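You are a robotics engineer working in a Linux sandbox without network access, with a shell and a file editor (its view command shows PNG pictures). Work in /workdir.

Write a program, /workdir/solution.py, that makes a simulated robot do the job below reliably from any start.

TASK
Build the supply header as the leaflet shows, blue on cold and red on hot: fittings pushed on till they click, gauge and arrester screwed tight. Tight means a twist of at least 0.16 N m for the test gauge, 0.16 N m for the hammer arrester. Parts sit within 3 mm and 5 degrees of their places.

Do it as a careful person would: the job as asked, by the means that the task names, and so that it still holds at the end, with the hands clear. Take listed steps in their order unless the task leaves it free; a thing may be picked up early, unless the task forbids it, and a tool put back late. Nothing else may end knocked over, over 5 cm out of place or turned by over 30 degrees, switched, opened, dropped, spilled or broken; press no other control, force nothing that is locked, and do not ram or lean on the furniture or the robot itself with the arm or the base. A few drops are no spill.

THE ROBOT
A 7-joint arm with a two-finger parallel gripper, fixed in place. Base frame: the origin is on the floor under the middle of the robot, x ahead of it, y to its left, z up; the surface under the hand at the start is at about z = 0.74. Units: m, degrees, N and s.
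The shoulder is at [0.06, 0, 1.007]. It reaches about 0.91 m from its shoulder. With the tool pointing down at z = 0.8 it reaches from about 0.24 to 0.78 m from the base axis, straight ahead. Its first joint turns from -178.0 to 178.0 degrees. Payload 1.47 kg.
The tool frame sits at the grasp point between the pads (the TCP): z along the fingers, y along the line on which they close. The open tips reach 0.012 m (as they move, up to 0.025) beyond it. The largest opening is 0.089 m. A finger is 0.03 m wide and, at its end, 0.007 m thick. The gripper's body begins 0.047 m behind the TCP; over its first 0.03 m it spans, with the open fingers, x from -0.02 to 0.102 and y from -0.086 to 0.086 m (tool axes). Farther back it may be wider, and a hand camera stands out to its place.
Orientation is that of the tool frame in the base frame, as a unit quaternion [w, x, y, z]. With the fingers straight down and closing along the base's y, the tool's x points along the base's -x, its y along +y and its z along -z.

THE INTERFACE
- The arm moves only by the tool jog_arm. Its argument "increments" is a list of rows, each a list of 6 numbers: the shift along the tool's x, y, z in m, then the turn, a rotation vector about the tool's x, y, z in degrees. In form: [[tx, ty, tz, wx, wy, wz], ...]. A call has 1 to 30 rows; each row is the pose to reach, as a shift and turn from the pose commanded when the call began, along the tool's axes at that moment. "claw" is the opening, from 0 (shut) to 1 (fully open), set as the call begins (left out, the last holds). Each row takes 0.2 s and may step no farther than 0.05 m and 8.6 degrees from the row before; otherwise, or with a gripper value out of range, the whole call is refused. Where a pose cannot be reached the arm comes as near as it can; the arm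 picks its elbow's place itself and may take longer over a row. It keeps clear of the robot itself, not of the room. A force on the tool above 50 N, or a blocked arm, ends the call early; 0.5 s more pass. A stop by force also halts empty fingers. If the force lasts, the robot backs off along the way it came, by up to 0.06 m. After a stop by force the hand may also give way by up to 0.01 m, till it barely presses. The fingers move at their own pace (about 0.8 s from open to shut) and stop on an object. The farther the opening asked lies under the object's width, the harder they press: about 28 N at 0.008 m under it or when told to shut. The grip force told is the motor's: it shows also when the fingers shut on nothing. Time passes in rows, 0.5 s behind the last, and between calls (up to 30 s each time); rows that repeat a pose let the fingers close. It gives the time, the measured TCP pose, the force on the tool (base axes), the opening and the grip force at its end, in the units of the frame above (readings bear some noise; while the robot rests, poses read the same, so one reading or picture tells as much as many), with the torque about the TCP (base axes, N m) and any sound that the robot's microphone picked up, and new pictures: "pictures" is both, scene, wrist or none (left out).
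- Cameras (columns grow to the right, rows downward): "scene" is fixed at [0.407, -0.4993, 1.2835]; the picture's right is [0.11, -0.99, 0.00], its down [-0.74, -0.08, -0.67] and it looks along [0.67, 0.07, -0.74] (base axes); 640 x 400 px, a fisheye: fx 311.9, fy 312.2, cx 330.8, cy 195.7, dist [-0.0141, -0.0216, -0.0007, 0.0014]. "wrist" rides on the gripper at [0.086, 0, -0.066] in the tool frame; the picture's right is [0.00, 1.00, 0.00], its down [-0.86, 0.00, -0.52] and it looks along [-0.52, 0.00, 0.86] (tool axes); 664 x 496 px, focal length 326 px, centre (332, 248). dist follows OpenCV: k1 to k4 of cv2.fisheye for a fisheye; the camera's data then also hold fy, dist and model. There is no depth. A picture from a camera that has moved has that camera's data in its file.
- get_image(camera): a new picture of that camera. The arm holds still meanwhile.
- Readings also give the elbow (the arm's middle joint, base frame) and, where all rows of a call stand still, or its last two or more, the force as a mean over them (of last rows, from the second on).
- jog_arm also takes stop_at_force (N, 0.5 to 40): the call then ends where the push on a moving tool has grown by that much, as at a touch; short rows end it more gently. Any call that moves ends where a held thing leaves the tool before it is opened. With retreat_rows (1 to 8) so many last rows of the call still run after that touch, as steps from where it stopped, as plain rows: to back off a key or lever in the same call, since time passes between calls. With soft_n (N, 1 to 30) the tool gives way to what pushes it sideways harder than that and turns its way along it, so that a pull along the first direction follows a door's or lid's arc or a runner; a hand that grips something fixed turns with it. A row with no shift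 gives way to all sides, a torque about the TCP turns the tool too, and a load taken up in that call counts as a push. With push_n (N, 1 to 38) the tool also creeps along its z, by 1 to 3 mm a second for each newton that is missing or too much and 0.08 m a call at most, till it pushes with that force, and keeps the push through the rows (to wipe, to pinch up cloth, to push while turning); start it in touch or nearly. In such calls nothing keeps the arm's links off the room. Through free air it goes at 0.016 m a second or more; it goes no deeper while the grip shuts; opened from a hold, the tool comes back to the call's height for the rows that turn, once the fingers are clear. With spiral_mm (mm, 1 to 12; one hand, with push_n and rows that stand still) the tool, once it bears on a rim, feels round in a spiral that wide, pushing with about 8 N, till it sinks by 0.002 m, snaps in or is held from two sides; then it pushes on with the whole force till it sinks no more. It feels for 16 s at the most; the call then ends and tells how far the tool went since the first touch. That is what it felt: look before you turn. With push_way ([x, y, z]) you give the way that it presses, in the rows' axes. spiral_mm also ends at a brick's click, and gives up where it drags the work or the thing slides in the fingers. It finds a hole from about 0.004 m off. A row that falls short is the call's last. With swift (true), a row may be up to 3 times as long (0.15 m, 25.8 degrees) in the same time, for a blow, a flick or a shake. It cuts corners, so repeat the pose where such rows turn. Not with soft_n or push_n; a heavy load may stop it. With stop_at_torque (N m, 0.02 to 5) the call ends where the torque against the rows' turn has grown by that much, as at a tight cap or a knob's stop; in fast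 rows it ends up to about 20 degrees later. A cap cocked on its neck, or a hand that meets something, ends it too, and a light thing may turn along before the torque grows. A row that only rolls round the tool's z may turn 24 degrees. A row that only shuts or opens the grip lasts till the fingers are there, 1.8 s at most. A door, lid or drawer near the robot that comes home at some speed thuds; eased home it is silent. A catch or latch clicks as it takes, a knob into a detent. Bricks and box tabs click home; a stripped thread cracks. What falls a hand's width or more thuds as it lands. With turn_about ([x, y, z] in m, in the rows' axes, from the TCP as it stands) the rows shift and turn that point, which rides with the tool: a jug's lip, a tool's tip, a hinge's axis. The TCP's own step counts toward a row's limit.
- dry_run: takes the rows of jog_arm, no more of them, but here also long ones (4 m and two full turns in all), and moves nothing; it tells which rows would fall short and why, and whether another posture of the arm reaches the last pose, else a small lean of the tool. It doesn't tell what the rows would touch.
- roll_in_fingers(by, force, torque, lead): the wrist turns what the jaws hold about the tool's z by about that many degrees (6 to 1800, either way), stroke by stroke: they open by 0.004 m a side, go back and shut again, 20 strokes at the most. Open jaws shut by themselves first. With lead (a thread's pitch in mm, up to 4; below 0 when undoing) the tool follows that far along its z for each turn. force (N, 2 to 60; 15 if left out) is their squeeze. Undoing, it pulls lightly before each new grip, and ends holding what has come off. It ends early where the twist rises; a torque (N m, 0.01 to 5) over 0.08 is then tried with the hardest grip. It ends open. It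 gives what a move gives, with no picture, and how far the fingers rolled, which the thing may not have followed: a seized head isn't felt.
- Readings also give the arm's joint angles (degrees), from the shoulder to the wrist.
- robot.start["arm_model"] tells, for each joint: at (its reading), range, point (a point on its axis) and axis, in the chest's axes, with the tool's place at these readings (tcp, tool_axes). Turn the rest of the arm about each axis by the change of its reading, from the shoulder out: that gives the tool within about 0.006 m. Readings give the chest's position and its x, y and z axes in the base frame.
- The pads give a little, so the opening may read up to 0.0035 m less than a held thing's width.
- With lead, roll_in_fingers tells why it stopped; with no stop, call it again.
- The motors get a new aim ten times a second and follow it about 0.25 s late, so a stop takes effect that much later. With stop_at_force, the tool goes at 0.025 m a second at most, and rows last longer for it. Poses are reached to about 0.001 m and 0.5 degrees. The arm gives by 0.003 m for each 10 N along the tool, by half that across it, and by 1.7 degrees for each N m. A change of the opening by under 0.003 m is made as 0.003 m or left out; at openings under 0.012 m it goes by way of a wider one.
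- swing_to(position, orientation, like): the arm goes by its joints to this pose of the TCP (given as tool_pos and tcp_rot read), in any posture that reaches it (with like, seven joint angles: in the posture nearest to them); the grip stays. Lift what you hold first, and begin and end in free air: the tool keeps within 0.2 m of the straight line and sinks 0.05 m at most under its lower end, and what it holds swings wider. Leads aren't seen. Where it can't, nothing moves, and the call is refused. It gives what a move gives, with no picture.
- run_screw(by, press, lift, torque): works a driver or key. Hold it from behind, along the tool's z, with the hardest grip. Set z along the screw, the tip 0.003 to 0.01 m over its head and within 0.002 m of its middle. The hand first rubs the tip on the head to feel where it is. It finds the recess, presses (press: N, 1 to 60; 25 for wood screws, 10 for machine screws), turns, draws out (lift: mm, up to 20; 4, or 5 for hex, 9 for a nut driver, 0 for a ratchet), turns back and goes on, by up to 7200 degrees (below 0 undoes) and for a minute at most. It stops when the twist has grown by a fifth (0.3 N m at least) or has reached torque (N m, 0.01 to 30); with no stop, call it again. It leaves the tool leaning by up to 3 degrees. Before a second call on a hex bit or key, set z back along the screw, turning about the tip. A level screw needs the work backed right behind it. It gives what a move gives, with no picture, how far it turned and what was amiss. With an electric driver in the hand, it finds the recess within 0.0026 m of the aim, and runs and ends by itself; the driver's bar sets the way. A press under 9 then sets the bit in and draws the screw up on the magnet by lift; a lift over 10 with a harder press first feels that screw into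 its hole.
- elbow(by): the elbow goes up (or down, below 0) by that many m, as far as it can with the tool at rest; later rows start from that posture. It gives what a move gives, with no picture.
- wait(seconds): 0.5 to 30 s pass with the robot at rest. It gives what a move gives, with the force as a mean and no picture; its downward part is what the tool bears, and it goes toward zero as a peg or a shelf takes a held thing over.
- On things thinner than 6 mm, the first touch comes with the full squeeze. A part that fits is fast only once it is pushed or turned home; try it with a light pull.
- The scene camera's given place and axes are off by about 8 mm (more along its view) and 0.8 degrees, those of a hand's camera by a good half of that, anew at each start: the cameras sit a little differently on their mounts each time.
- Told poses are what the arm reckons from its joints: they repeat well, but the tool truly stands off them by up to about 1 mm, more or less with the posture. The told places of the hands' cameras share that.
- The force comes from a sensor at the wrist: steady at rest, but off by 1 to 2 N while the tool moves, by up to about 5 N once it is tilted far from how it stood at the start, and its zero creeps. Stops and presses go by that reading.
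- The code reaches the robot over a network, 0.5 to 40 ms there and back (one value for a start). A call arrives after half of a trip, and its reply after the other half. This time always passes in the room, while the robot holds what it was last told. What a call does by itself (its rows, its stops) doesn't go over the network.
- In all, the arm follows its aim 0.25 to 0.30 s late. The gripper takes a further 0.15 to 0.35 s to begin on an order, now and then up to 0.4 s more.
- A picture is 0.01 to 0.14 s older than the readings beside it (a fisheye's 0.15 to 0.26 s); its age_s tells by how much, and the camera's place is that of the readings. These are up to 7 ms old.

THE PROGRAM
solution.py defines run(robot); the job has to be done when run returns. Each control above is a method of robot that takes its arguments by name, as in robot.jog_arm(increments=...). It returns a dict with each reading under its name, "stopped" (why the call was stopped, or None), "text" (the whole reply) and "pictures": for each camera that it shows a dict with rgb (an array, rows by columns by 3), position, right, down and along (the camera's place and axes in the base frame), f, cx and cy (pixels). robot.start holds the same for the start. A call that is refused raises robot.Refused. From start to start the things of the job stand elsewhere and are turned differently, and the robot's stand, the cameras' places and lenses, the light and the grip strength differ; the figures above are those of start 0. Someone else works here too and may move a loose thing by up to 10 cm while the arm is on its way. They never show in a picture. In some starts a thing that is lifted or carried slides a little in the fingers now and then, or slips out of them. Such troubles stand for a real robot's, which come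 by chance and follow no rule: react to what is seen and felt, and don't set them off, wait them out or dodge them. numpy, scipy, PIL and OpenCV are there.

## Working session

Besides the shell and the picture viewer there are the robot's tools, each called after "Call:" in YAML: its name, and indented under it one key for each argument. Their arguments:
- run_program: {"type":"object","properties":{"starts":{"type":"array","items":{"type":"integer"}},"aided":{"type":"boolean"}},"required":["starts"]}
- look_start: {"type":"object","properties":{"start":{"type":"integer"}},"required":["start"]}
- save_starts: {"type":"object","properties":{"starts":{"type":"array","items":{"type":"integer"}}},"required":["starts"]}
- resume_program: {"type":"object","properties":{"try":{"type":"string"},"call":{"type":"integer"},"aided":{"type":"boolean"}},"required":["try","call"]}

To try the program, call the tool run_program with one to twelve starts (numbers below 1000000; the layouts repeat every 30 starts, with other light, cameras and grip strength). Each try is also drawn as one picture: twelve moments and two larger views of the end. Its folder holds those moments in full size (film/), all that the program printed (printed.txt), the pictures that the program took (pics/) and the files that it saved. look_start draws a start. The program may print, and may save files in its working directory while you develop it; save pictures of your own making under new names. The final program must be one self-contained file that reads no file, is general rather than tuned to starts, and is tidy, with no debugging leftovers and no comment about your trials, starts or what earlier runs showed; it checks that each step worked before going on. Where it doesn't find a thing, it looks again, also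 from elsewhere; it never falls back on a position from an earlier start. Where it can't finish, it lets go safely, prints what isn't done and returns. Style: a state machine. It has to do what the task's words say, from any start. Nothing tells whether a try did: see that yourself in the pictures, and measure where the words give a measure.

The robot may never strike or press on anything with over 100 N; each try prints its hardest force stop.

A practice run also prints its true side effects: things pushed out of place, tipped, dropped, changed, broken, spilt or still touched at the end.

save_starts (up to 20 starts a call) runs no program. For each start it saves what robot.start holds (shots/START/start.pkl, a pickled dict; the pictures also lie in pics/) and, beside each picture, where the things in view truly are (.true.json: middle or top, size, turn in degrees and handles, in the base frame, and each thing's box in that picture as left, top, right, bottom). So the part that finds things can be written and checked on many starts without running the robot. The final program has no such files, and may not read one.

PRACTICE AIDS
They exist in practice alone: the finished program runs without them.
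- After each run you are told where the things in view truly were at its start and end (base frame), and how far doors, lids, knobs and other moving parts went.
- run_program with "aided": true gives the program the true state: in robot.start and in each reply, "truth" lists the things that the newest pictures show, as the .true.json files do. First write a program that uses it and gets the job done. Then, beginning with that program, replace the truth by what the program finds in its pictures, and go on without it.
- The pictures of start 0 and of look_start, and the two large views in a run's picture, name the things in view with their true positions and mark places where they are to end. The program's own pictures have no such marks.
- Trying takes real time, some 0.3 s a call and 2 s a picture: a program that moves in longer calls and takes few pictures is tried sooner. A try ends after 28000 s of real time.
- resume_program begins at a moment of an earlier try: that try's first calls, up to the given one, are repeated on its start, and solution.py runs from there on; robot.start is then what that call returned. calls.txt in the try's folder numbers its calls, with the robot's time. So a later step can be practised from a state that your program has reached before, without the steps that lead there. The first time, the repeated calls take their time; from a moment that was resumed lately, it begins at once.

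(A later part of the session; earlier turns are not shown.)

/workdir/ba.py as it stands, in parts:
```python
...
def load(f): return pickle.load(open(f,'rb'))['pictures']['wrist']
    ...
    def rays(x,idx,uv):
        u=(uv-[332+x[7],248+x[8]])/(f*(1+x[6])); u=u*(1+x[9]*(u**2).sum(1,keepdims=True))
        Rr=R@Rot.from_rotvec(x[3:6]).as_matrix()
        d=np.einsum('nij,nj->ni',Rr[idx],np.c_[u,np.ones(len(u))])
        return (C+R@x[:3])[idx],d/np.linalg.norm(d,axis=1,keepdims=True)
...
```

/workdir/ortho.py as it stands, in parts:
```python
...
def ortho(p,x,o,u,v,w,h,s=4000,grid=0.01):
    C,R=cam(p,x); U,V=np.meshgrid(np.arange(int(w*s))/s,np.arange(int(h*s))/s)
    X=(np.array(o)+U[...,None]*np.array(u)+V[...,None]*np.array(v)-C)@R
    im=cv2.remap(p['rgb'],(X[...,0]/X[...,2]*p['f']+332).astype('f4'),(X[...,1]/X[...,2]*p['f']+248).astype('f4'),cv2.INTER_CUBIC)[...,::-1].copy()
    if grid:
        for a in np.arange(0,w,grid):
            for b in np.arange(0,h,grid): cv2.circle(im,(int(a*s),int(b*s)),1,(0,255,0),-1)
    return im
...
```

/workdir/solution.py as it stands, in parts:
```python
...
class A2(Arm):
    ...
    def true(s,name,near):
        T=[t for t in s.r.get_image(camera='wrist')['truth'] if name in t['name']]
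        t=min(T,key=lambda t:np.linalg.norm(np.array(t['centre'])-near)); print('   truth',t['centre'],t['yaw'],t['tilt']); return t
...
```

Call:
run_program:
  starts: [6]
  aided: true

```text
start 6: the program ran to its end; ended at 93 s after 62 calls; force stops 0; side effects: none; picture: runs/010_start6/film.png
truly, at the start (base frame, m): blue shut-off valve middle [0.686, 0.36, 0.751], turned 3.0 degrees; blue pipe tail middle [0.7, 0.24, 0.785], turned -90.0 degrees; brass end cap middle [0.362, 0.16, 0.754], turned 116.0 degrees; blue shut-off valve middle [0.758, 0.105, 0.751], turned 66.0 degrees; blue pipe tail middle [0.7, 0.19, 0.785], turned -90.0 degrees; brass end cap middle [0.796, -0.025, 0.754], turned -167.0 degrees; brass end cap middle [0.453, 0.035, 0.754], turned -70.0 degrees; test gauge middle [0.608, 0.163, 0.764], turned 20.0 degrees; red shut-off valve middle [0.376, -0.213, 0.751], turned 134.0 degrees; red pipe tail middle [0.7, -0.46, 0.785], turned -90.0 degrees; brass end cap middle [0.649, -0.396, 0.754], turned -132.0 degrees; red shut-off valve middle [0.469, -0.063, 0.751], turned 33.0 degrees; red pipe tail middle [0.7, -0.41, 0.785], turned -90.0 degrees; brass end cap middle [0.569, -0.351, 0.754], turned -65.0 degrees; brass end cap middle [0.572, -0.486, 0.754], turned 140.0 degrees; hammer arrester middle [0.512, -0.424, 0.754], turned -171.0 degrees
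truly, at the end (base frame, m): blue shut-off valve middle [0.686, 0.36, 0.751], turned 3.0 degrees; blue pipe tail middle [0.7, 0.24, 0.785], turned -90.0 degrees; blue shut-off valve middle [0.758, 0.105, 0.751], turned 66.0 degrees; blue pipe tail middle [0.7, 0.19, 0.785], turned -90.0 degrees; brass end cap middle [0.796, -0.025, 0.754], turned -167.0 degrees; brass end cap middle [0.453, 0.035, 0.754], turned -70.0 degrees; test gauge middle [0.608, 0.163, 0.764], turned 20.0 degrees; red shut-off valve middle [0.376, -0.213, 0.751], turned 134.0 degrees; red pipe tail middle [0.7, -0.46, 0.785], turned -90.0 degrees; brass end cap middle [0.649, -0.396, 0.754], turned -132.0 degrees; red shut-off valve middle [0.5, -0.065, 0.751], turned -9.0 degrees; red pipe tail middle [0.7, -0.41, 0.785], turned -90.0 degrees; brass end cap middle [0.569, -0.351, 0.754], turned -65.0 degrees; brass end cap middle [0.572, -0.486, 0.754], turned 140.0 degrees; hammer arrester middle [0.45, -0.329, 0.791], turned 180.0 degrees
0]
   truth [0.45, -0.329, 0.797] 180.0 0
down t 16.1 [0.4501, -0.3451, 0.8094] F [-0.2, -0.1, 0.5] T [-0.03, 0.02, 0.0] stopped in row 10: the force on the tool changed by as much as was asked; the commanded pose now lies on the row's line, as far along as the op 0.0283 27.9 {'stopped in row 10': "the force on the tool changed by as much as was asked; the commanded pose now lies on the row's line, as far along as the tool got"}
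[ 0.45042482 -0.3459      0.80966332]
   truth [0.45, -0.329, 0.791] 180.0 0
off [-0.0014 -0.052  -0.0894]
off [-0.0027 -0.0493 -0.0189]
off [-0.0031 -0.0467  0.0154]
grip t 24.8 [0.4471, -0.3751, 0.8413] F [-0.2, -0.3, 0.1] T [0.02, -0.02, -0.03] None op 0.0 22.3 {}
above t 33.3 [0.5715, 0.0097, 0.902] F [0.1, -0.1, 0.1] T [0.01, 0.02, 0.0] None op 0.0 22.3 {}
touch t 36.9 [0.5719, 0.01, 0.8871] F [0.1, -0.2, 0.3] T [0.03, 0.03, 0.01] None op 0.0 22.8 {}
   truth [0.45, -0.329, 0.791] 180.0 0
spiral t 56.9 [0.5695, 0.0063, 0.8386] F [1.9, -0.7, 8.2] T [0.02, 0.04, 0.0] None op 0.0 21.7 {'the tool went since the first touch': '[-0.0021, -0.003, 0.0]'}
   truth [0.45, -0.329, 0.791] 180.0 0
roll t 59.0 [0.5679, 0.0064, 0.8385] F [-0.1, 0.0, 0.2] T [0.01, 0.02, 0.01] the jaws are shut, and hold nothing op 0.0 22.9 {'fingers rolled': '0.0', 'strokes': '0'}
ng: 0.0
grasp_force: 22.9
joint angles: [-44.6, 24.8, 48.7, 117.0, -24.9, 49.1, 18.5]
elbow: [0.1979, -0.0802, 1.2582]
chest position: [-0.0001, -0.0002, 1.007]
chest axes: [[1.0, 0.0, 0.0], [0.0, 1.0, 0.0], [0.0, 0.0, 1.0]]
fingers rolled: 0.0
strokes: 0
stopped: the jaws are shut, and hold nothing
   truth [0.45, -0.329, 0.791] 180.0 0
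   truth [0.469, -0.063, 0.751] 33.0 90
off [ 0.0061675  -0.01053104  0.0110901 ]
at t 69.2 [0.4832, -0.0859, 0.7815] F [-2.1, -13.8, 23.5] T [0.71, -2.01, -1.06] None op 0.066 7.0 {}
grip t 71.1 [0.4768, -0.0731, 0.7693] F [0.4, 0.7, 1.2] T [0.0, -0.07, 0.0] None op 0.0403 27.7 {}
off [0.01654078 0.1348     0.00768124]
[-85.0, 117.9, 129.6, 98.1, -74.5, 128.7, -175.1]
off [0.01654078 0.1348     0.10158124]
   truth [0.376, -0.213, 0.751] 134.0 90
down t 80.8 [0.4492, -0.2096, 0.8849] F [0.0, -0.2, -0.9] T [-0.01, 0.0, 0.0] None op 0.0403 27.3 {}
[ 0.44195922 -0.3463      0.78371876]
off [ 0.          0.03830222 -0.03223938]
   truth [0.376, -0.213, 0.751] 134.0 90
[-110.4, 99.8, 117.4, 133.2, -78.1, 116.7, -110.6]
grip t 90.6 [0.3758, -0.2135, 0.797] F [0.0, 0.1, 0.2] T [-0.02, 0.0, 0.0] None op 0.0 19.0 {}
   truth [0.376, -0.213, 0.751] 134.0 90
```

```bash
cd /workdir
mkdir -p src dev; cat > src/10_geometry.py <<'E'
"""Builds the supply header: finds the parts with the wrist camera, stands up those that lie,
sets each on its seat in the leaflet's order, and screws it tight or presses it till it clicks."""
from dataclasses import dataclass

import cv2
import numpy as np
from scipy.optimize import least_squares
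from scipy.spatial.transform import Rotation

MM = 0.001
TABLE_Z = 0.74
X, Y, Z = np.eye(3)


# ---------------------------------------------------------------- poses (4 x 4, singly or stacked)

def shift(*offset):
    offset = np.asarray(offset[0] if len(offset) == 1 else offset, float)
    pose = np.tile(np.eye(4), offset.shape[:-1] + (1, 1))
    pose[..., :3, 3] = offset
    return pose


def turn(axis, degrees=1.0):
    """Turn about axis by degrees times the axis' length."""
    vector = np.asarray(degrees, float)[..., None] * np.asarray(axis, float)
    pose = np.tile(np.eye(4), vector.shape[:-1] + (1, 1))
    matrices = Rotation.from_rotvec(vector.reshape(-1, 3), degrees=True).as_matrix()
    pose[..., :3, :3] = matrices.reshape(vector.shape[:-1] + (3, 3))
    return pose


def nudge(step):
    """The pose of a step given as three shifts in m and three turns in degrees."""
    step = np.asarray(step, float)
    return shift(step[..., :3]) @ turn(step[..., 3:])


def step_of(pose):
    return np.r_[pose[:3, 3], Rotation.from_matrix(pose[:3, :3]).as_rotvec(degrees=True)]


def inverse(pose):
    return np.linalg.inv(pose)


def carry(pose, points):
    return points @ np.swapaxes(pose[..., :3, :3], -1, -2) + pose[..., None, :3, 3]


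def place_of(pose):
    return pose[..., :3, 3]


def norm(vectors):
    return np.linalg.norm(vectors, axis=-1)


def unit(vectors):
    return vectors / np.maximum(norm(vectors)[..., None], 1e-12)


def angle_between(a, b):
    return np.degrees(np.arccos(np.clip((unit(a) * unit(b)).sum(-1), -1, 1)))


def heading(vector):
    return np.degrees(np.arctan2(vector[..., 1], vector[..., 0]))


def wrapped(degrees):
    return (degrees + 180) % 360 - 180


def grid(*ranges):
    return np.stack(np.meshgrid(*ranges, indexing="ij"), -1).reshape(-1, len(ranges))


def all_products(first, second):
    return (first.reshape(-1, 1, 4, 4) @ second.reshape(1, -1, 4, 4)).reshape(-1, 4, 4)


E
cat > src/20_solid.py <<'E'
# ---------------------------------------------------------------- shapes

GREY, DARK, WHITE, BRASS, COPPER, RED, BLUE, WOOD, ANY = range(9)


@dataclass
class Solid:
    """A union of boxes and tapered rods. size: half edges, or the two end radii and half length.
    Only pieces that are marked exact lend their outline to a fit."""
    frame: np.ndarray
    size: np.ndarray
    is_box: np.ndarray
    colour: np.ndarray
    exact: np.ndarray

    def at(self, pose):
        return Solid(pose @ self.frame, self.size, self.is_box, self.colour, self.exact)

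    def __add__(self, other):
        return Solid(*(np.concatenate(pair) for pair in zip(vars(self).values(), vars(other).values())))

    def only(self, which):
        return Solid(*(field[which] for field in vars(self).values()))

    def cast(self, eye, rays):
        """Distance along each ray to the first piece that it meets, and that piece (-1: none)."""
        depth, piece = np.full(len(rays), np.inf), np.full(len(rays), -1)
        for i, (frame, (a, b, half)) in enumerate(zip(self.frame, self.size)):
            o = (eye - frame[:3, 3]) @ frame[:3, :3]
            radius = norm(self.size[i])
            near = np.flatnonzero(rays @ (frame[:3, 3] - eye) > np.sqrt(o @ o - radius ** 2)
                                  if o @ o > radius ** 2 else np.ones(len(rays)))
            d = rays[near] @ frame[:3, :3] + 1e-12
            sides = np.sort([(-self.size[i] - o) / d, (self.size[i] - o) / d], axis=0)
            if self.is_box[i]:
                enter, leave = sides[0].max(1), sides[1].min(1)
            else:
                slope = (b - a) / (2 * half)
                level, growth = (a + b) / 2 + slope * o[2], slope * d[:, 2]
                square = d[:, 0] ** 2 + d[:, 1] ** 2 - growth ** 2
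                linear = d[:, :2] @ o[:2] - level * growth
                spread = linear ** 2 - square * (o[:2] @ o[:2] - level ** 2)
                root = np.sqrt(np.maximum(spread, 0))
                enter = np.where((square < 0) & (growth < 0), -np.inf, (-linear - root) / square)
                leave = np.where((square < 0) & (growth > 0), np.inf, (-linear + root) / square)
                enter = np.maximum(enter, sides[0][:, 2])
                leave = np.where(spread < 0, -np.inf, np.minimum(leave, sides[1][:, 2]))
            first = (enter < leave) & (enter > 0) & (enter < depth[near])
            depth[near[first]], piece[near[first]] = enter[first], i
        return depth, piece

    def distance(self, points):
        """Distance from each point to the nearest piece, negative inside."""
        nearest = np.full(points.shape[:-1], np.inf, np.float32)
        points = points.astype(np.float32)
        for frame, size, is_box in zip(self.frame.astype(np.float32), self.size.astype(np.float32), self.is_box):
            x, y, z = np.moveaxis((points - frame[:3, 3]) @ frame[:3, :3], -1, 0)
            if is_box:
                out = [abs(x) - size[0], abs(y) - size[1], abs(z) - size[2]]
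            else:
                out = [np.sqrt(x * x + y * y) - size[:2].max(), abs(z) - size[2]]
            beyond = np.sqrt(sum(np.maximum(o, 0) ** 2 for o in out))
            nearest = np.minimum(nearest, beyond + np.minimum(np.maximum.reduce(out), 0))
        return nearest

    def outline(self, eye, spacing):
        """Points on the rims, edges and flanks that may show as an outline: places, directions, pieces."""
        places, ways, pieces = [], [], []
        for i in np.flatnonzero(self.exact):
            frame, (a, b, half), lines, curves = self.frame[i], self.size[i], [], []
            if self.is_box[i]:
                corners = grid(*[(-1, 1)] * 3) * self.size[i]
                lines = [(corners[j], corners[j + bit]) for j in range(8) for bit in (1, 2, 4) if not j & bit]
            else:
                for radius, z in ((a, -half), (b, half)):
                    t = np.linspace(0, 2 * np.pi, max(12, int(2 * np.pi * radius / spacing)), endpoint=False)
                    curves.append((np.c_[radius * np.cos(t), radius * np.sin(t), z + 0 * t],
                                   np.c_[-np.sin(t), np.cos(t), 0 * t]))
                o = (eye - frame[:3, 3]) @ frame[:3, :3]
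                cosine = ((a + b) / 2 + (b - a) / (2 * half) * o[2]) / norm(o[:2])
                if abs(cosine) < 1:
                    for t in np.arctan2(o[1], o[0]) + np.arccos(cosine) * np.array([-1, 1]):
                        side = np.array([np.cos(t), np.sin(t), 0])
                        lines.append((a * side - half * Z, b * side + half * Z))
            for start, end in lines:
                count = int(np.clip(round(norm(end - start) / spacing), 0, 60))
                t = (np.arange(count)[:, None] + 0.5) / max(count, 1)
                curves.append((start + t * (end - start), unit(end - start) + 0 * t))
            for points, directions in curves:
                places.append(carry(frame, points))
                ways.append(directions @ frame[:3, :3].T)
                pieces.append(np.full(len(points), i))
        return np.concatenate(places), np.concatenate(ways), np.concatenate(pieces)

    def skin(self, spacing):
        """Even samples of the outer surface: places, outward normals as long as the area, colours."""
        places, normals, colours = [], [], []
        for i, (frame, size) in enumerate(zip(self.frame, self.size)):
            (a, b, half), patches = size, []
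            if self.is_box[i]:
                counts = np.maximum(1, np.round(2 * size / spacing)).astype(int)
                for axis, sign in grid(range(3), (-1, 1)):
                    ticks = [[sign] if k == axis else (2 * np.arange(n) + 1) / n - 1 for k, n in enumerate(counts)]
                    points = grid(*ticks) * size
                    area = 4 * size.prod() / size[axis] / len(points)
                    patches.append((points, np.tile(sign * area * np.eye(3)[axis], (len(points), 1))))
            else:
                for (r0, z0), (r1, z1) in (((0, -half), (a, -half)), ((a, -half), (b, half)), ((b, half), (0, half))):
                    rings = max(1, round(np.hypot(r1 - r0, z1 - z0) / spacing))
                    for k in range(rings):
                        r, z = r0 + (r1 - r0) * (k + 0.5) / rings, z0 + (z1 - z0) * (k + 0.5) / rings
                        count = max(3, round(2 * np.pi * r / spacing))
                        t = 2 * np.pi * (np.arange(count) + k / 2) / count
                        side = np.c_[np.cos(t), np.sin(t), 0 * t]
                        patches.append((r * side + z * Z,
                                        ((z1 - z0) * side + (r0 - r1) * Z) * 2 * np.pi * r / count / rings))
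            places.append(carry(frame, np.concatenate([p for p, _ in patches])))
            normals.append(np.concatenate([n for _, n in patches]) @ frame[:3, :3].T)
            colours.append(np.full(len(places[-1]), self.colour[i]))
        places, normals, colours = map(np.concatenate, (places, normals, colours))
        outer = self.distance(places + 0.05 * MM * unit(normals)) > 0
        return places[outer], normals[outer], colours[outer]


def box(xs, ys, zs, colour, exact=True):
    """A box from its spans in mm."""
    spans = np.array([xs, ys, zs]) * MM
    return Solid(shift(spans.mean(1))[None], abs(np.diff(spans).T) / 2,
                 np.array([True]), np.array([colour]), np.array([exact]))


def rod(z0, z1, r0, colour, r1=None, exact=True):
    """A rod along z from its ends and radii in mm."""
    size = np.array([[r0, r0 if r1 is None else r1, (z1 - z0) / 2]]) * MM
    return Solid(shift(0, 0, (z0 + z1) / 2 * MM)[None], size,
                 np.array([False]), np.array([colour]), np.array([exact]))


def union(*solids):
    return sum(solids[1:], solids[0])


E
python3 - <<'E'
from prof import *
x=np.load('cal0.npy'); p=load('runs/005_start0/c3.pkl')
# top views at the heights of plate, pipe axis and clamp tops; side view
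a=ortho(p,x,[0.73,0.27,0.756],[0,-1,0],[-1,0,0],0.76,0.06,2500)
b=ortho(p,x,[0.71,0.09,0.772],[0,-1,0],[-1,0,0],0.4,0.2,4750)
q=load('runs/006_start0/s1.pkl'); r=load('runs/006_start0/s0.pkl')
c=np.hstack([ortho(r,x,[0.57,0.09,0.83],[0,-1,0],[0,0,-1],0.2,0.09,4750),ortho(q,x,[0.57,-0.11,0.83],[0,-1,0],[0,0,-1],0.2,0.09,4750)])
cv2.imwrite('tmp/a.png',np.vstack([a,b,c]))
E
```

```text
(no output)
```

View /workdir/tmp/a.png

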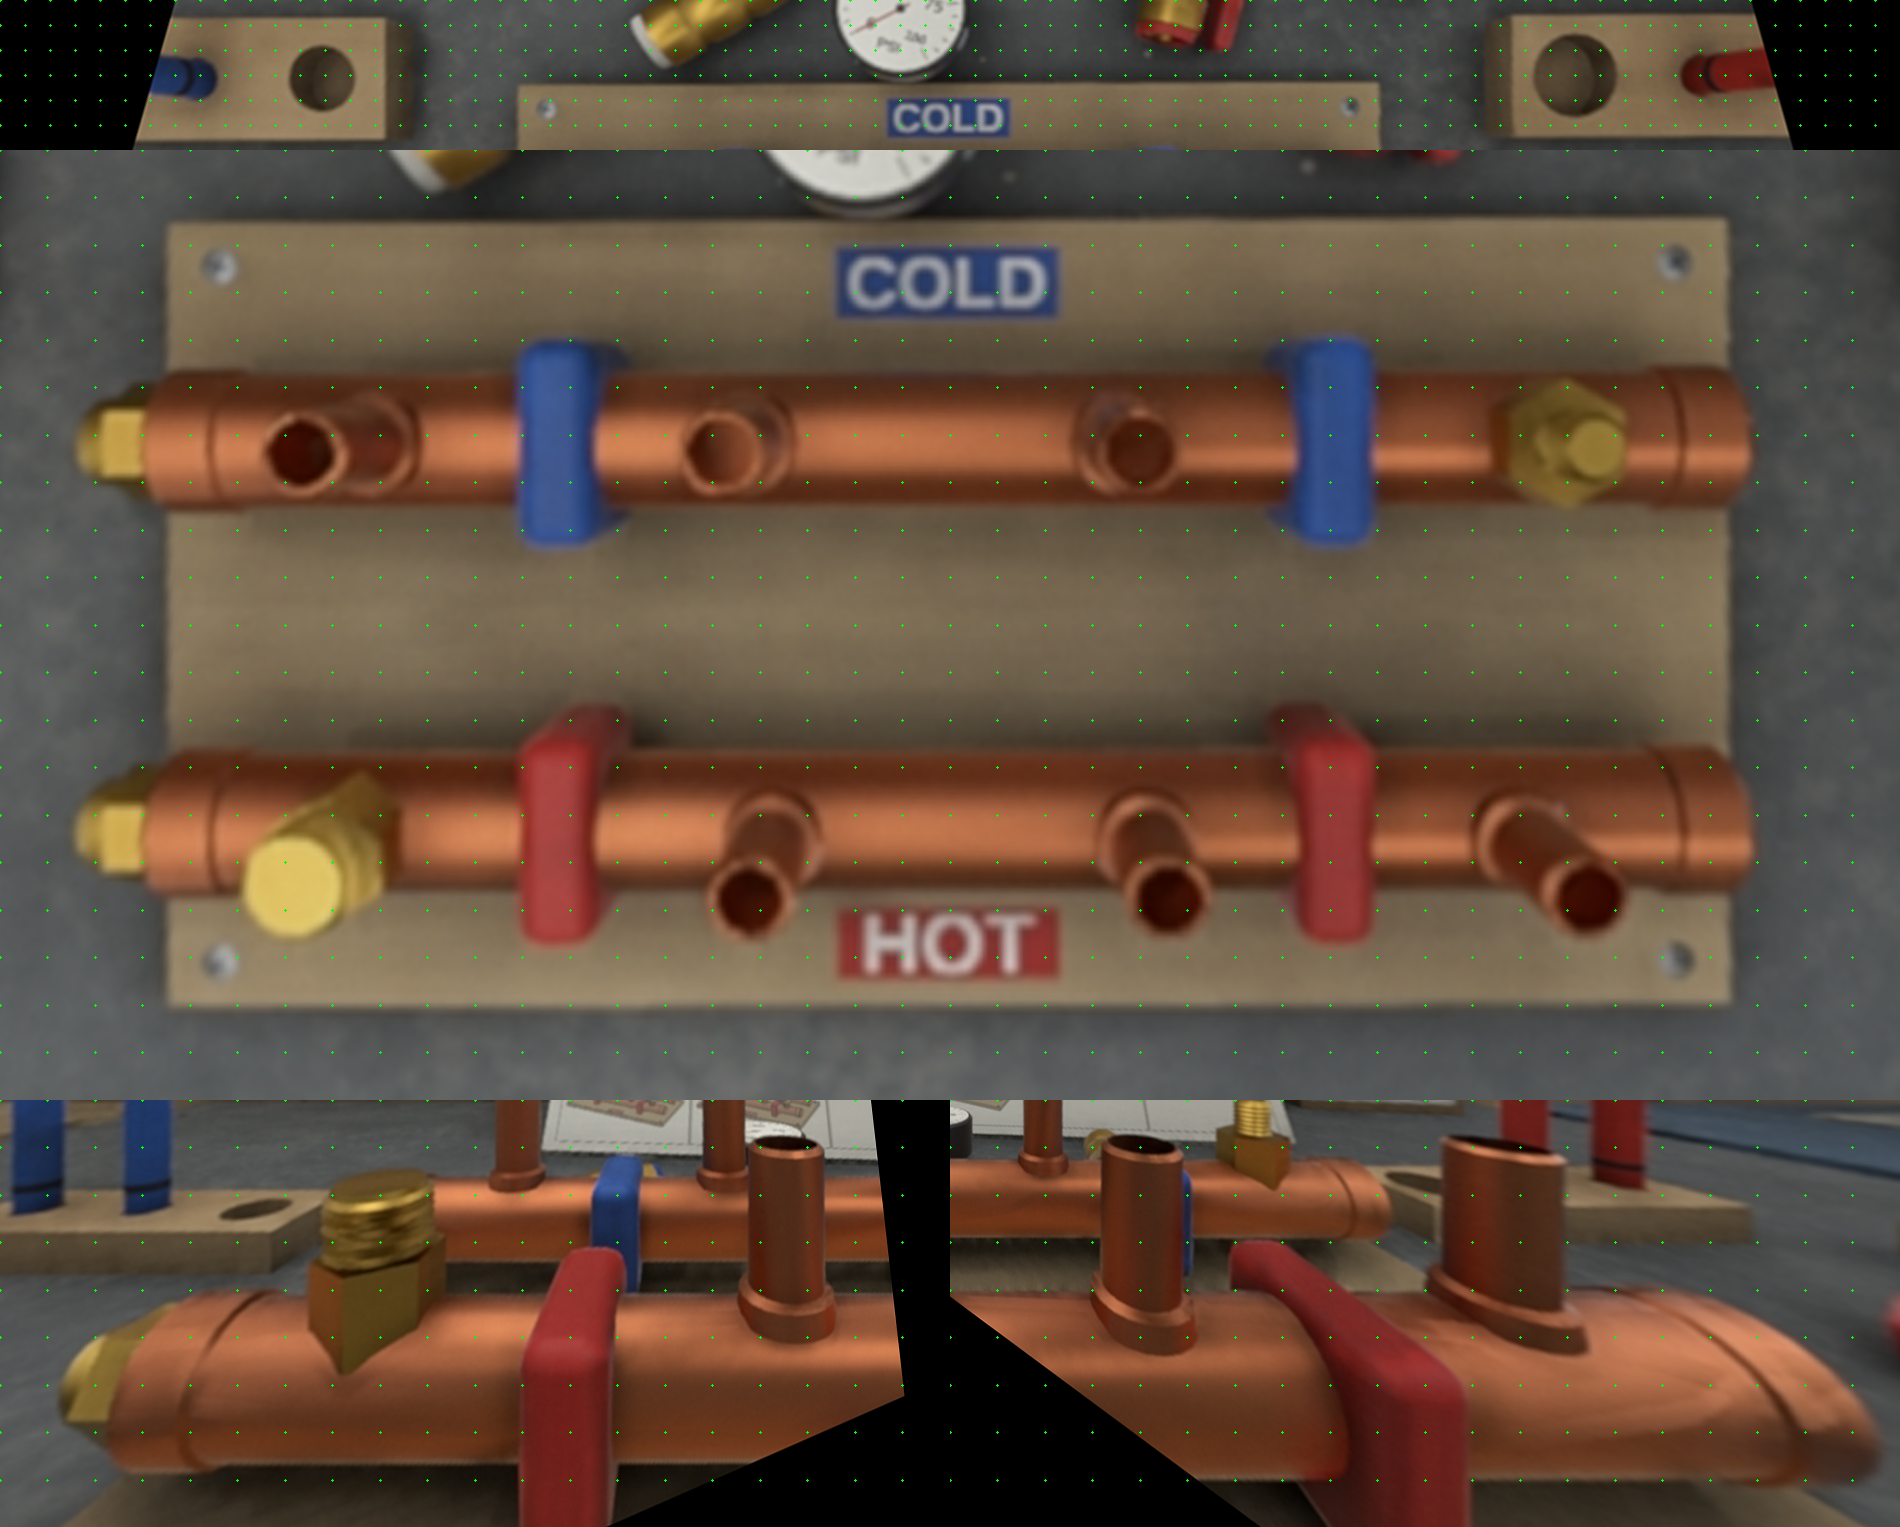

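```bash
cd /workdir; cat > src/30_things.py <<'E'
# ---------------------------------------------------------------- the things of the job
# A part's frame lies in the middle of its lower end, z up its axis, a valve's lever towards x.
# The board's frame lies on the table under its middle, x from the hot pipe to the cold one.

def valve_shape(colour):
    return union(rod(0, 4, 11.5, WHITE), rod(4, 17, 13, BRASS), rod(17, 45, 12.5, BRASS, exact=False),
                 rod(45, 58, 13, BRASS), rod(58, 62, 11.5, colour),
                 rod(-0.1, 62.1, 8.5, ANY, exact=False),
                 rod(12, 20, 4, BRASS, exact=False).at(shift(0, 0, 31 * MM) @ turn(Y, 90)),
                 box((19, 27), (-7.5, 7.5), (23, 59), colour))


def tail_shape(colour):
    return union(rod(0, 19.5, 8, colour), rod(19.5, 22.5, 8, DARK), rod(22.5, 80, 8, colour))


CAP = union(rod(0, 4, 11.5, WHITE), rod(4, 17, 13, BRASS), rod(17, 22, 13, BRASS, 11.5),
            rod(22, 26.5, 11.5, BRASS), rod(26.5, 28, 11.5, BRASS, 10), rod(-0.1, 1, 8.5, ANY, exact=False))
ARRESTER = union(rod(0, 16, 14.3, BRASS, exact=False), rod(16, 22, 12.5, COPPER, 14.3), rod(22, 50, 14.3, COPPER),
                 rod(50, 76, 14.6, WHITE), rod(76, 94, 14.3, COPPER), rod(94, 102, 14.3, COPPER, 10))
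GAUGE = union(rod(0, 26, 11, BRASS, exact=False), rod(26, 47.8, 25, DARK), rod(47, 48, 23.5, WHITE))


def manifold(colour, side):
    """One pipe with its clamps and outlets; the other is the same, turned end for end."""
    lying = shift(0, 0, 32 * MM) @ turn(X, -90)
    pipe = union(rod(-147, 147, 14.3, COPPER), rod(147, 162, 15.3, COPPER), rod(-162, -147, 15.3, COPPER),
                 rod(162, 171, 13, BRASS, exact=False), rod(171, 178, 10, BRASS, exact=False)).at(lying)
    stub = union(rod(40, 50, 10, COPPER), rod(50, 79.5, 8, COPPER))
    stud = union(rod(36, 60, 12 - side, BRASS, exact=False), rod(60, 71.5, 8.4 - 1.9 * side, BRASS))
    return union(pipe, stud.at(shift(0, -120 * MM * side, 0)),
                 *[stub.at(shift(0, y * MM * side, 0)) for y in (115, 40, -35)],
                 *[box((-20, 20), (y - 7, y + 7), (12, 52), colour, exact=False) for y in (-77.5, 77.5)],
                 box((27 * side, 43 * side), (-25, 25), (12, 12.2), colour)).at(shift(40 * MM * side, 0, 0))


BOARD = union(box((-88, 88), (-175, 175), (0, 12), WOOD), manifold(BLUE, 1), manifold(RED, -1))
RACK = box((-25, 25), (-75, 75), (0, 17), WOOD)
LEAFLET = box((0, 4), (-210, 210), (0, 300), WHITE).at(turn(Y, 30))
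TABLE = box((-2000, 2000), (-2000, 2000), (-50, 0), GREY, exact=False).at(shift(0, 0, TABLE_Z))

CAMERA = shift(0.0865, 0, -0.0655) @ turn(Y, -31) @ turn(Z, 90)
FULL_OPENING = 0.089


def tip_reach(opening):
    """How far the finger tips stand beyond the TCP; they swing on links 55 mm long."""
    return np.sqrt(0.055 ** 2 - (opening / 2 - 0.009) ** 2) - 0.030


def fingers(opening):
    finger = union(box((-15, 15), (0, 7), (-14, 0), DARK), box((-15, 15), (0, 11), (-38, -14), DARK),
                   box((-15, 15), (2, 22), (-50, -38), DARK), box((-17, 17), (4, 41), (-76, -50), DARK))
    finger = finger.at(shift(0, opening / 2, tip_reach(opening)))
    return finger + finger.at(turn(Z, 180))


E
cat > dev/common.py <<'E'
import sys,glob,pickle,json,time,types
import numpy as np, cv2
np.set_printoptions(precision=4,suppress=True,linewidth=170)
sys.path.insert(0,'/workdir')
src=''.join(open(f).read() for f in sorted(glob.glob('/workdir/src/*.py')))
S=types.ModuleType('S'); sys.modules['S']=S; exec(compile(src,'solution.py','exec'),S.__dict__)
globals().update({k:v for k,v in S.__dict__.items() if not k.startswith('__')})
PAL=np.array([(110,110,110),(0,0,0),(255,255,255),(0,220,255),(40,120,255),(0,0,220),(255,60,0),(120,160,190),(255,0,255)],'u1')
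def loadp(f): return pickle.load(open(f,'rb'))['pictures']['wrist']
def tiles(ims,cols,out,scale=1):
    ims=[cv2.resize(i,None,fx=scale,fy=scale,interpolation=cv2.INTER_AREA if scale<1 else cv2.INTER_CUBIC) for i in ims]
    h=max(i.shape[0] for i in ims); w=max(i.shape[1] for i in ims)
    ims=[cv2.copyMakeBorder(i,0,h-i.shape[0],0,w-i.shape[1],0) for i in ims]
    while len(ims)%cols: ims.append(ims[0]*0)
    cv2.imwrite(out,np.vstack([np.hstack(ims[i:i+cols]) for i in range(0,len(ims),cols)]))
def lying(c,yaw,L,r,lever=0):
    P=shift(c[0],c[1],TABLE_Z+r)@turn(Z,yaw)@turn(X,90)@shift(0,0,-L/2)
    return P@turn(Z,-11)@shift(-lever,0,0)@shift(0,0,0) if not lever else shift(-lever*np.cos(np.radians(yaw)),-lever*np.sin(np.radians(yaw)),0)@P@turn(Z,-11)
E
cat > dev/t1.py <<'E'
from common import *
x=np.load('/workdir/cal0.npy'); mount=nudge(np.r_[x[:3],np.degrees(x[3:6])])
sc=[TABLE,BOARD.at(shift(0.61,-0.11,TABLE_Z)),RACK.at(shift(0.7,0.19,TABLE_Z)),RACK.at(shift(0.7,-0.41,TABLE_Z)),LEAFLET.at(shift(0.822,-0.163,0.745)@turn(Z,-6))]
for t in json.load(open('/workdir/shots/0/pics/000_wrist.true.json'))['things']:
    n,c=t['name'],t['centre']; col=RED if 'red' in n else BLUE
    if 'valve' in n: sc.append(valve_shape(col).at(lying(c,t['yaw'],0.062,0.013,0.007)))
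    elif 'arr' in n: sc.append(ARRESTER.at(lying(c,t['yaw'],0.102,0.0145)))
    else: sc.append({'cap':CAP,'uge':GAUGE,'ail':tail_shape(col)}[n[-3:]].at(shift(c[0],c[1],t['foot_top_z'][0])))
sc=union(*sc); ims=[]; F=[];Lb=[]
for f in [f'005_start0/c{i}' for i in range(8)]+[f'005_start0/d{i}' for i in range(8)]+[f'006_start0/s{i}' for i in (2,4,5,6)]:
    p=loadp(f'/workdir/runs/{f}.pkl'); cam=np.eye(4); cam[:3]=np.array([p['right'],p['down'],p['along'],p['position']]).T
    tool=cam@inverse(CAMERA); cam=cam@mount
    uv=grid(range(496),range(664))[:,::-1]; rays=unit(np.c_[(uv-[332,248])/p['f'],np.ones(len(uv))])@cam[:3,:3].T
    s=sc+fingers(0.0887).at(tool); t0=time.time(); d,k=s.cast(cam[:3,3],rays); dt=time.time()-t0
    lab=np.where(k<0,ANY,s.colour[k]).reshape(496,664).astype('u1')
    hit=cam[:3,3]+np.minimum(d,5)[:,None]*rays; lab[((hit[:,0]<0.3)|(abs(hit[:,1]+0.1)>0.5)|(hit[:,0]>1.02)).reshape(496,664)]=ANY
    e=cv2.morphologyEx(lab,cv2.MORPH_GRADIENT,np.ones((2,2)))>0
    im=p['rgb'][...,::-1].copy(); im[e]=(0,255,0); ims.append(im)
    core=cv2.morphologyEx(lab,cv2.MORPH_GRADIENT,np.ones((5,5)))==0
    rgb=p['rgb'].astype('f4')+4; ref=np.median(rgb[(lab==GREY)&core],0)
    lg=np.log(rgb/ref); F.append(np.c_[lg[core][:,0]-lg[core][:,1],lg[core][:,2]-lg[core][:,1],lg[core].max(1)]); Lb.append(lab[core])
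print(dt,ref)
tiles([ims[i] for i in (3,9,16,18)],2,'/workdir/tmp/a.png',1.3)
F=np.concatenate(F);Lb=np.concatenate(Lb)
A=np.full((500,500,3),200,'u1');B=A.copy()
for c in range(8):
    f=F[Lb==c]; print(c,len(f),np.median(f,0),(np.percentile(f,84,axis=0)-np.percentile(f,16,axis=0))/2)
    f=f[np.random.choice(len(f),4000)]
    A[np.clip(200-f[:,1]*150,0,499).astype(int),np.clip(200+f[:,0]*150,0,499).astype(int)]=PAL[c]
    B[np.clip(200-f[:,2]*150,0,499).astype(int),np.clip(200+(f[:,0]-f[:,1])*130,0,499).astype(int)]=PAL[c]
cv2.imwrite('/workdir/tmp/b.png',np.hstack([A,B]))
E
cd dev; python3 t1.py
```

```text
0.27897167205810547 [86. 89. 90.]
0 2892213 [ 0.0012 -0.0003  0.0097] [0.0103 0.0128 0.1376]
1 759061 [ 0.0302 -0.0339 -0.9163] [0.0414 0.0411 0.3577]
2 590228 [ 0.0407 -0.0642  0.5822] [0.0617 0.0524 0.2121]
3 157015 [ 0.2476 -0.7585  0.3835] [0.043  0.0807 0.4085]
4 366436 [ 0.5802 -0.4397  0.2525] [0.0977 0.0977 0.3272]
5 70218 [ 0.9994 -0.0812  0.4548] [0.2251 0.0692 0.2715]
6 58709 [-0.3449  0.5196  0.3089] [0.1727 0.1213 0.2384]
7 726700 [ 0.1657 -0.249   0.2985] [0.016  0.0235 0.1798]
```

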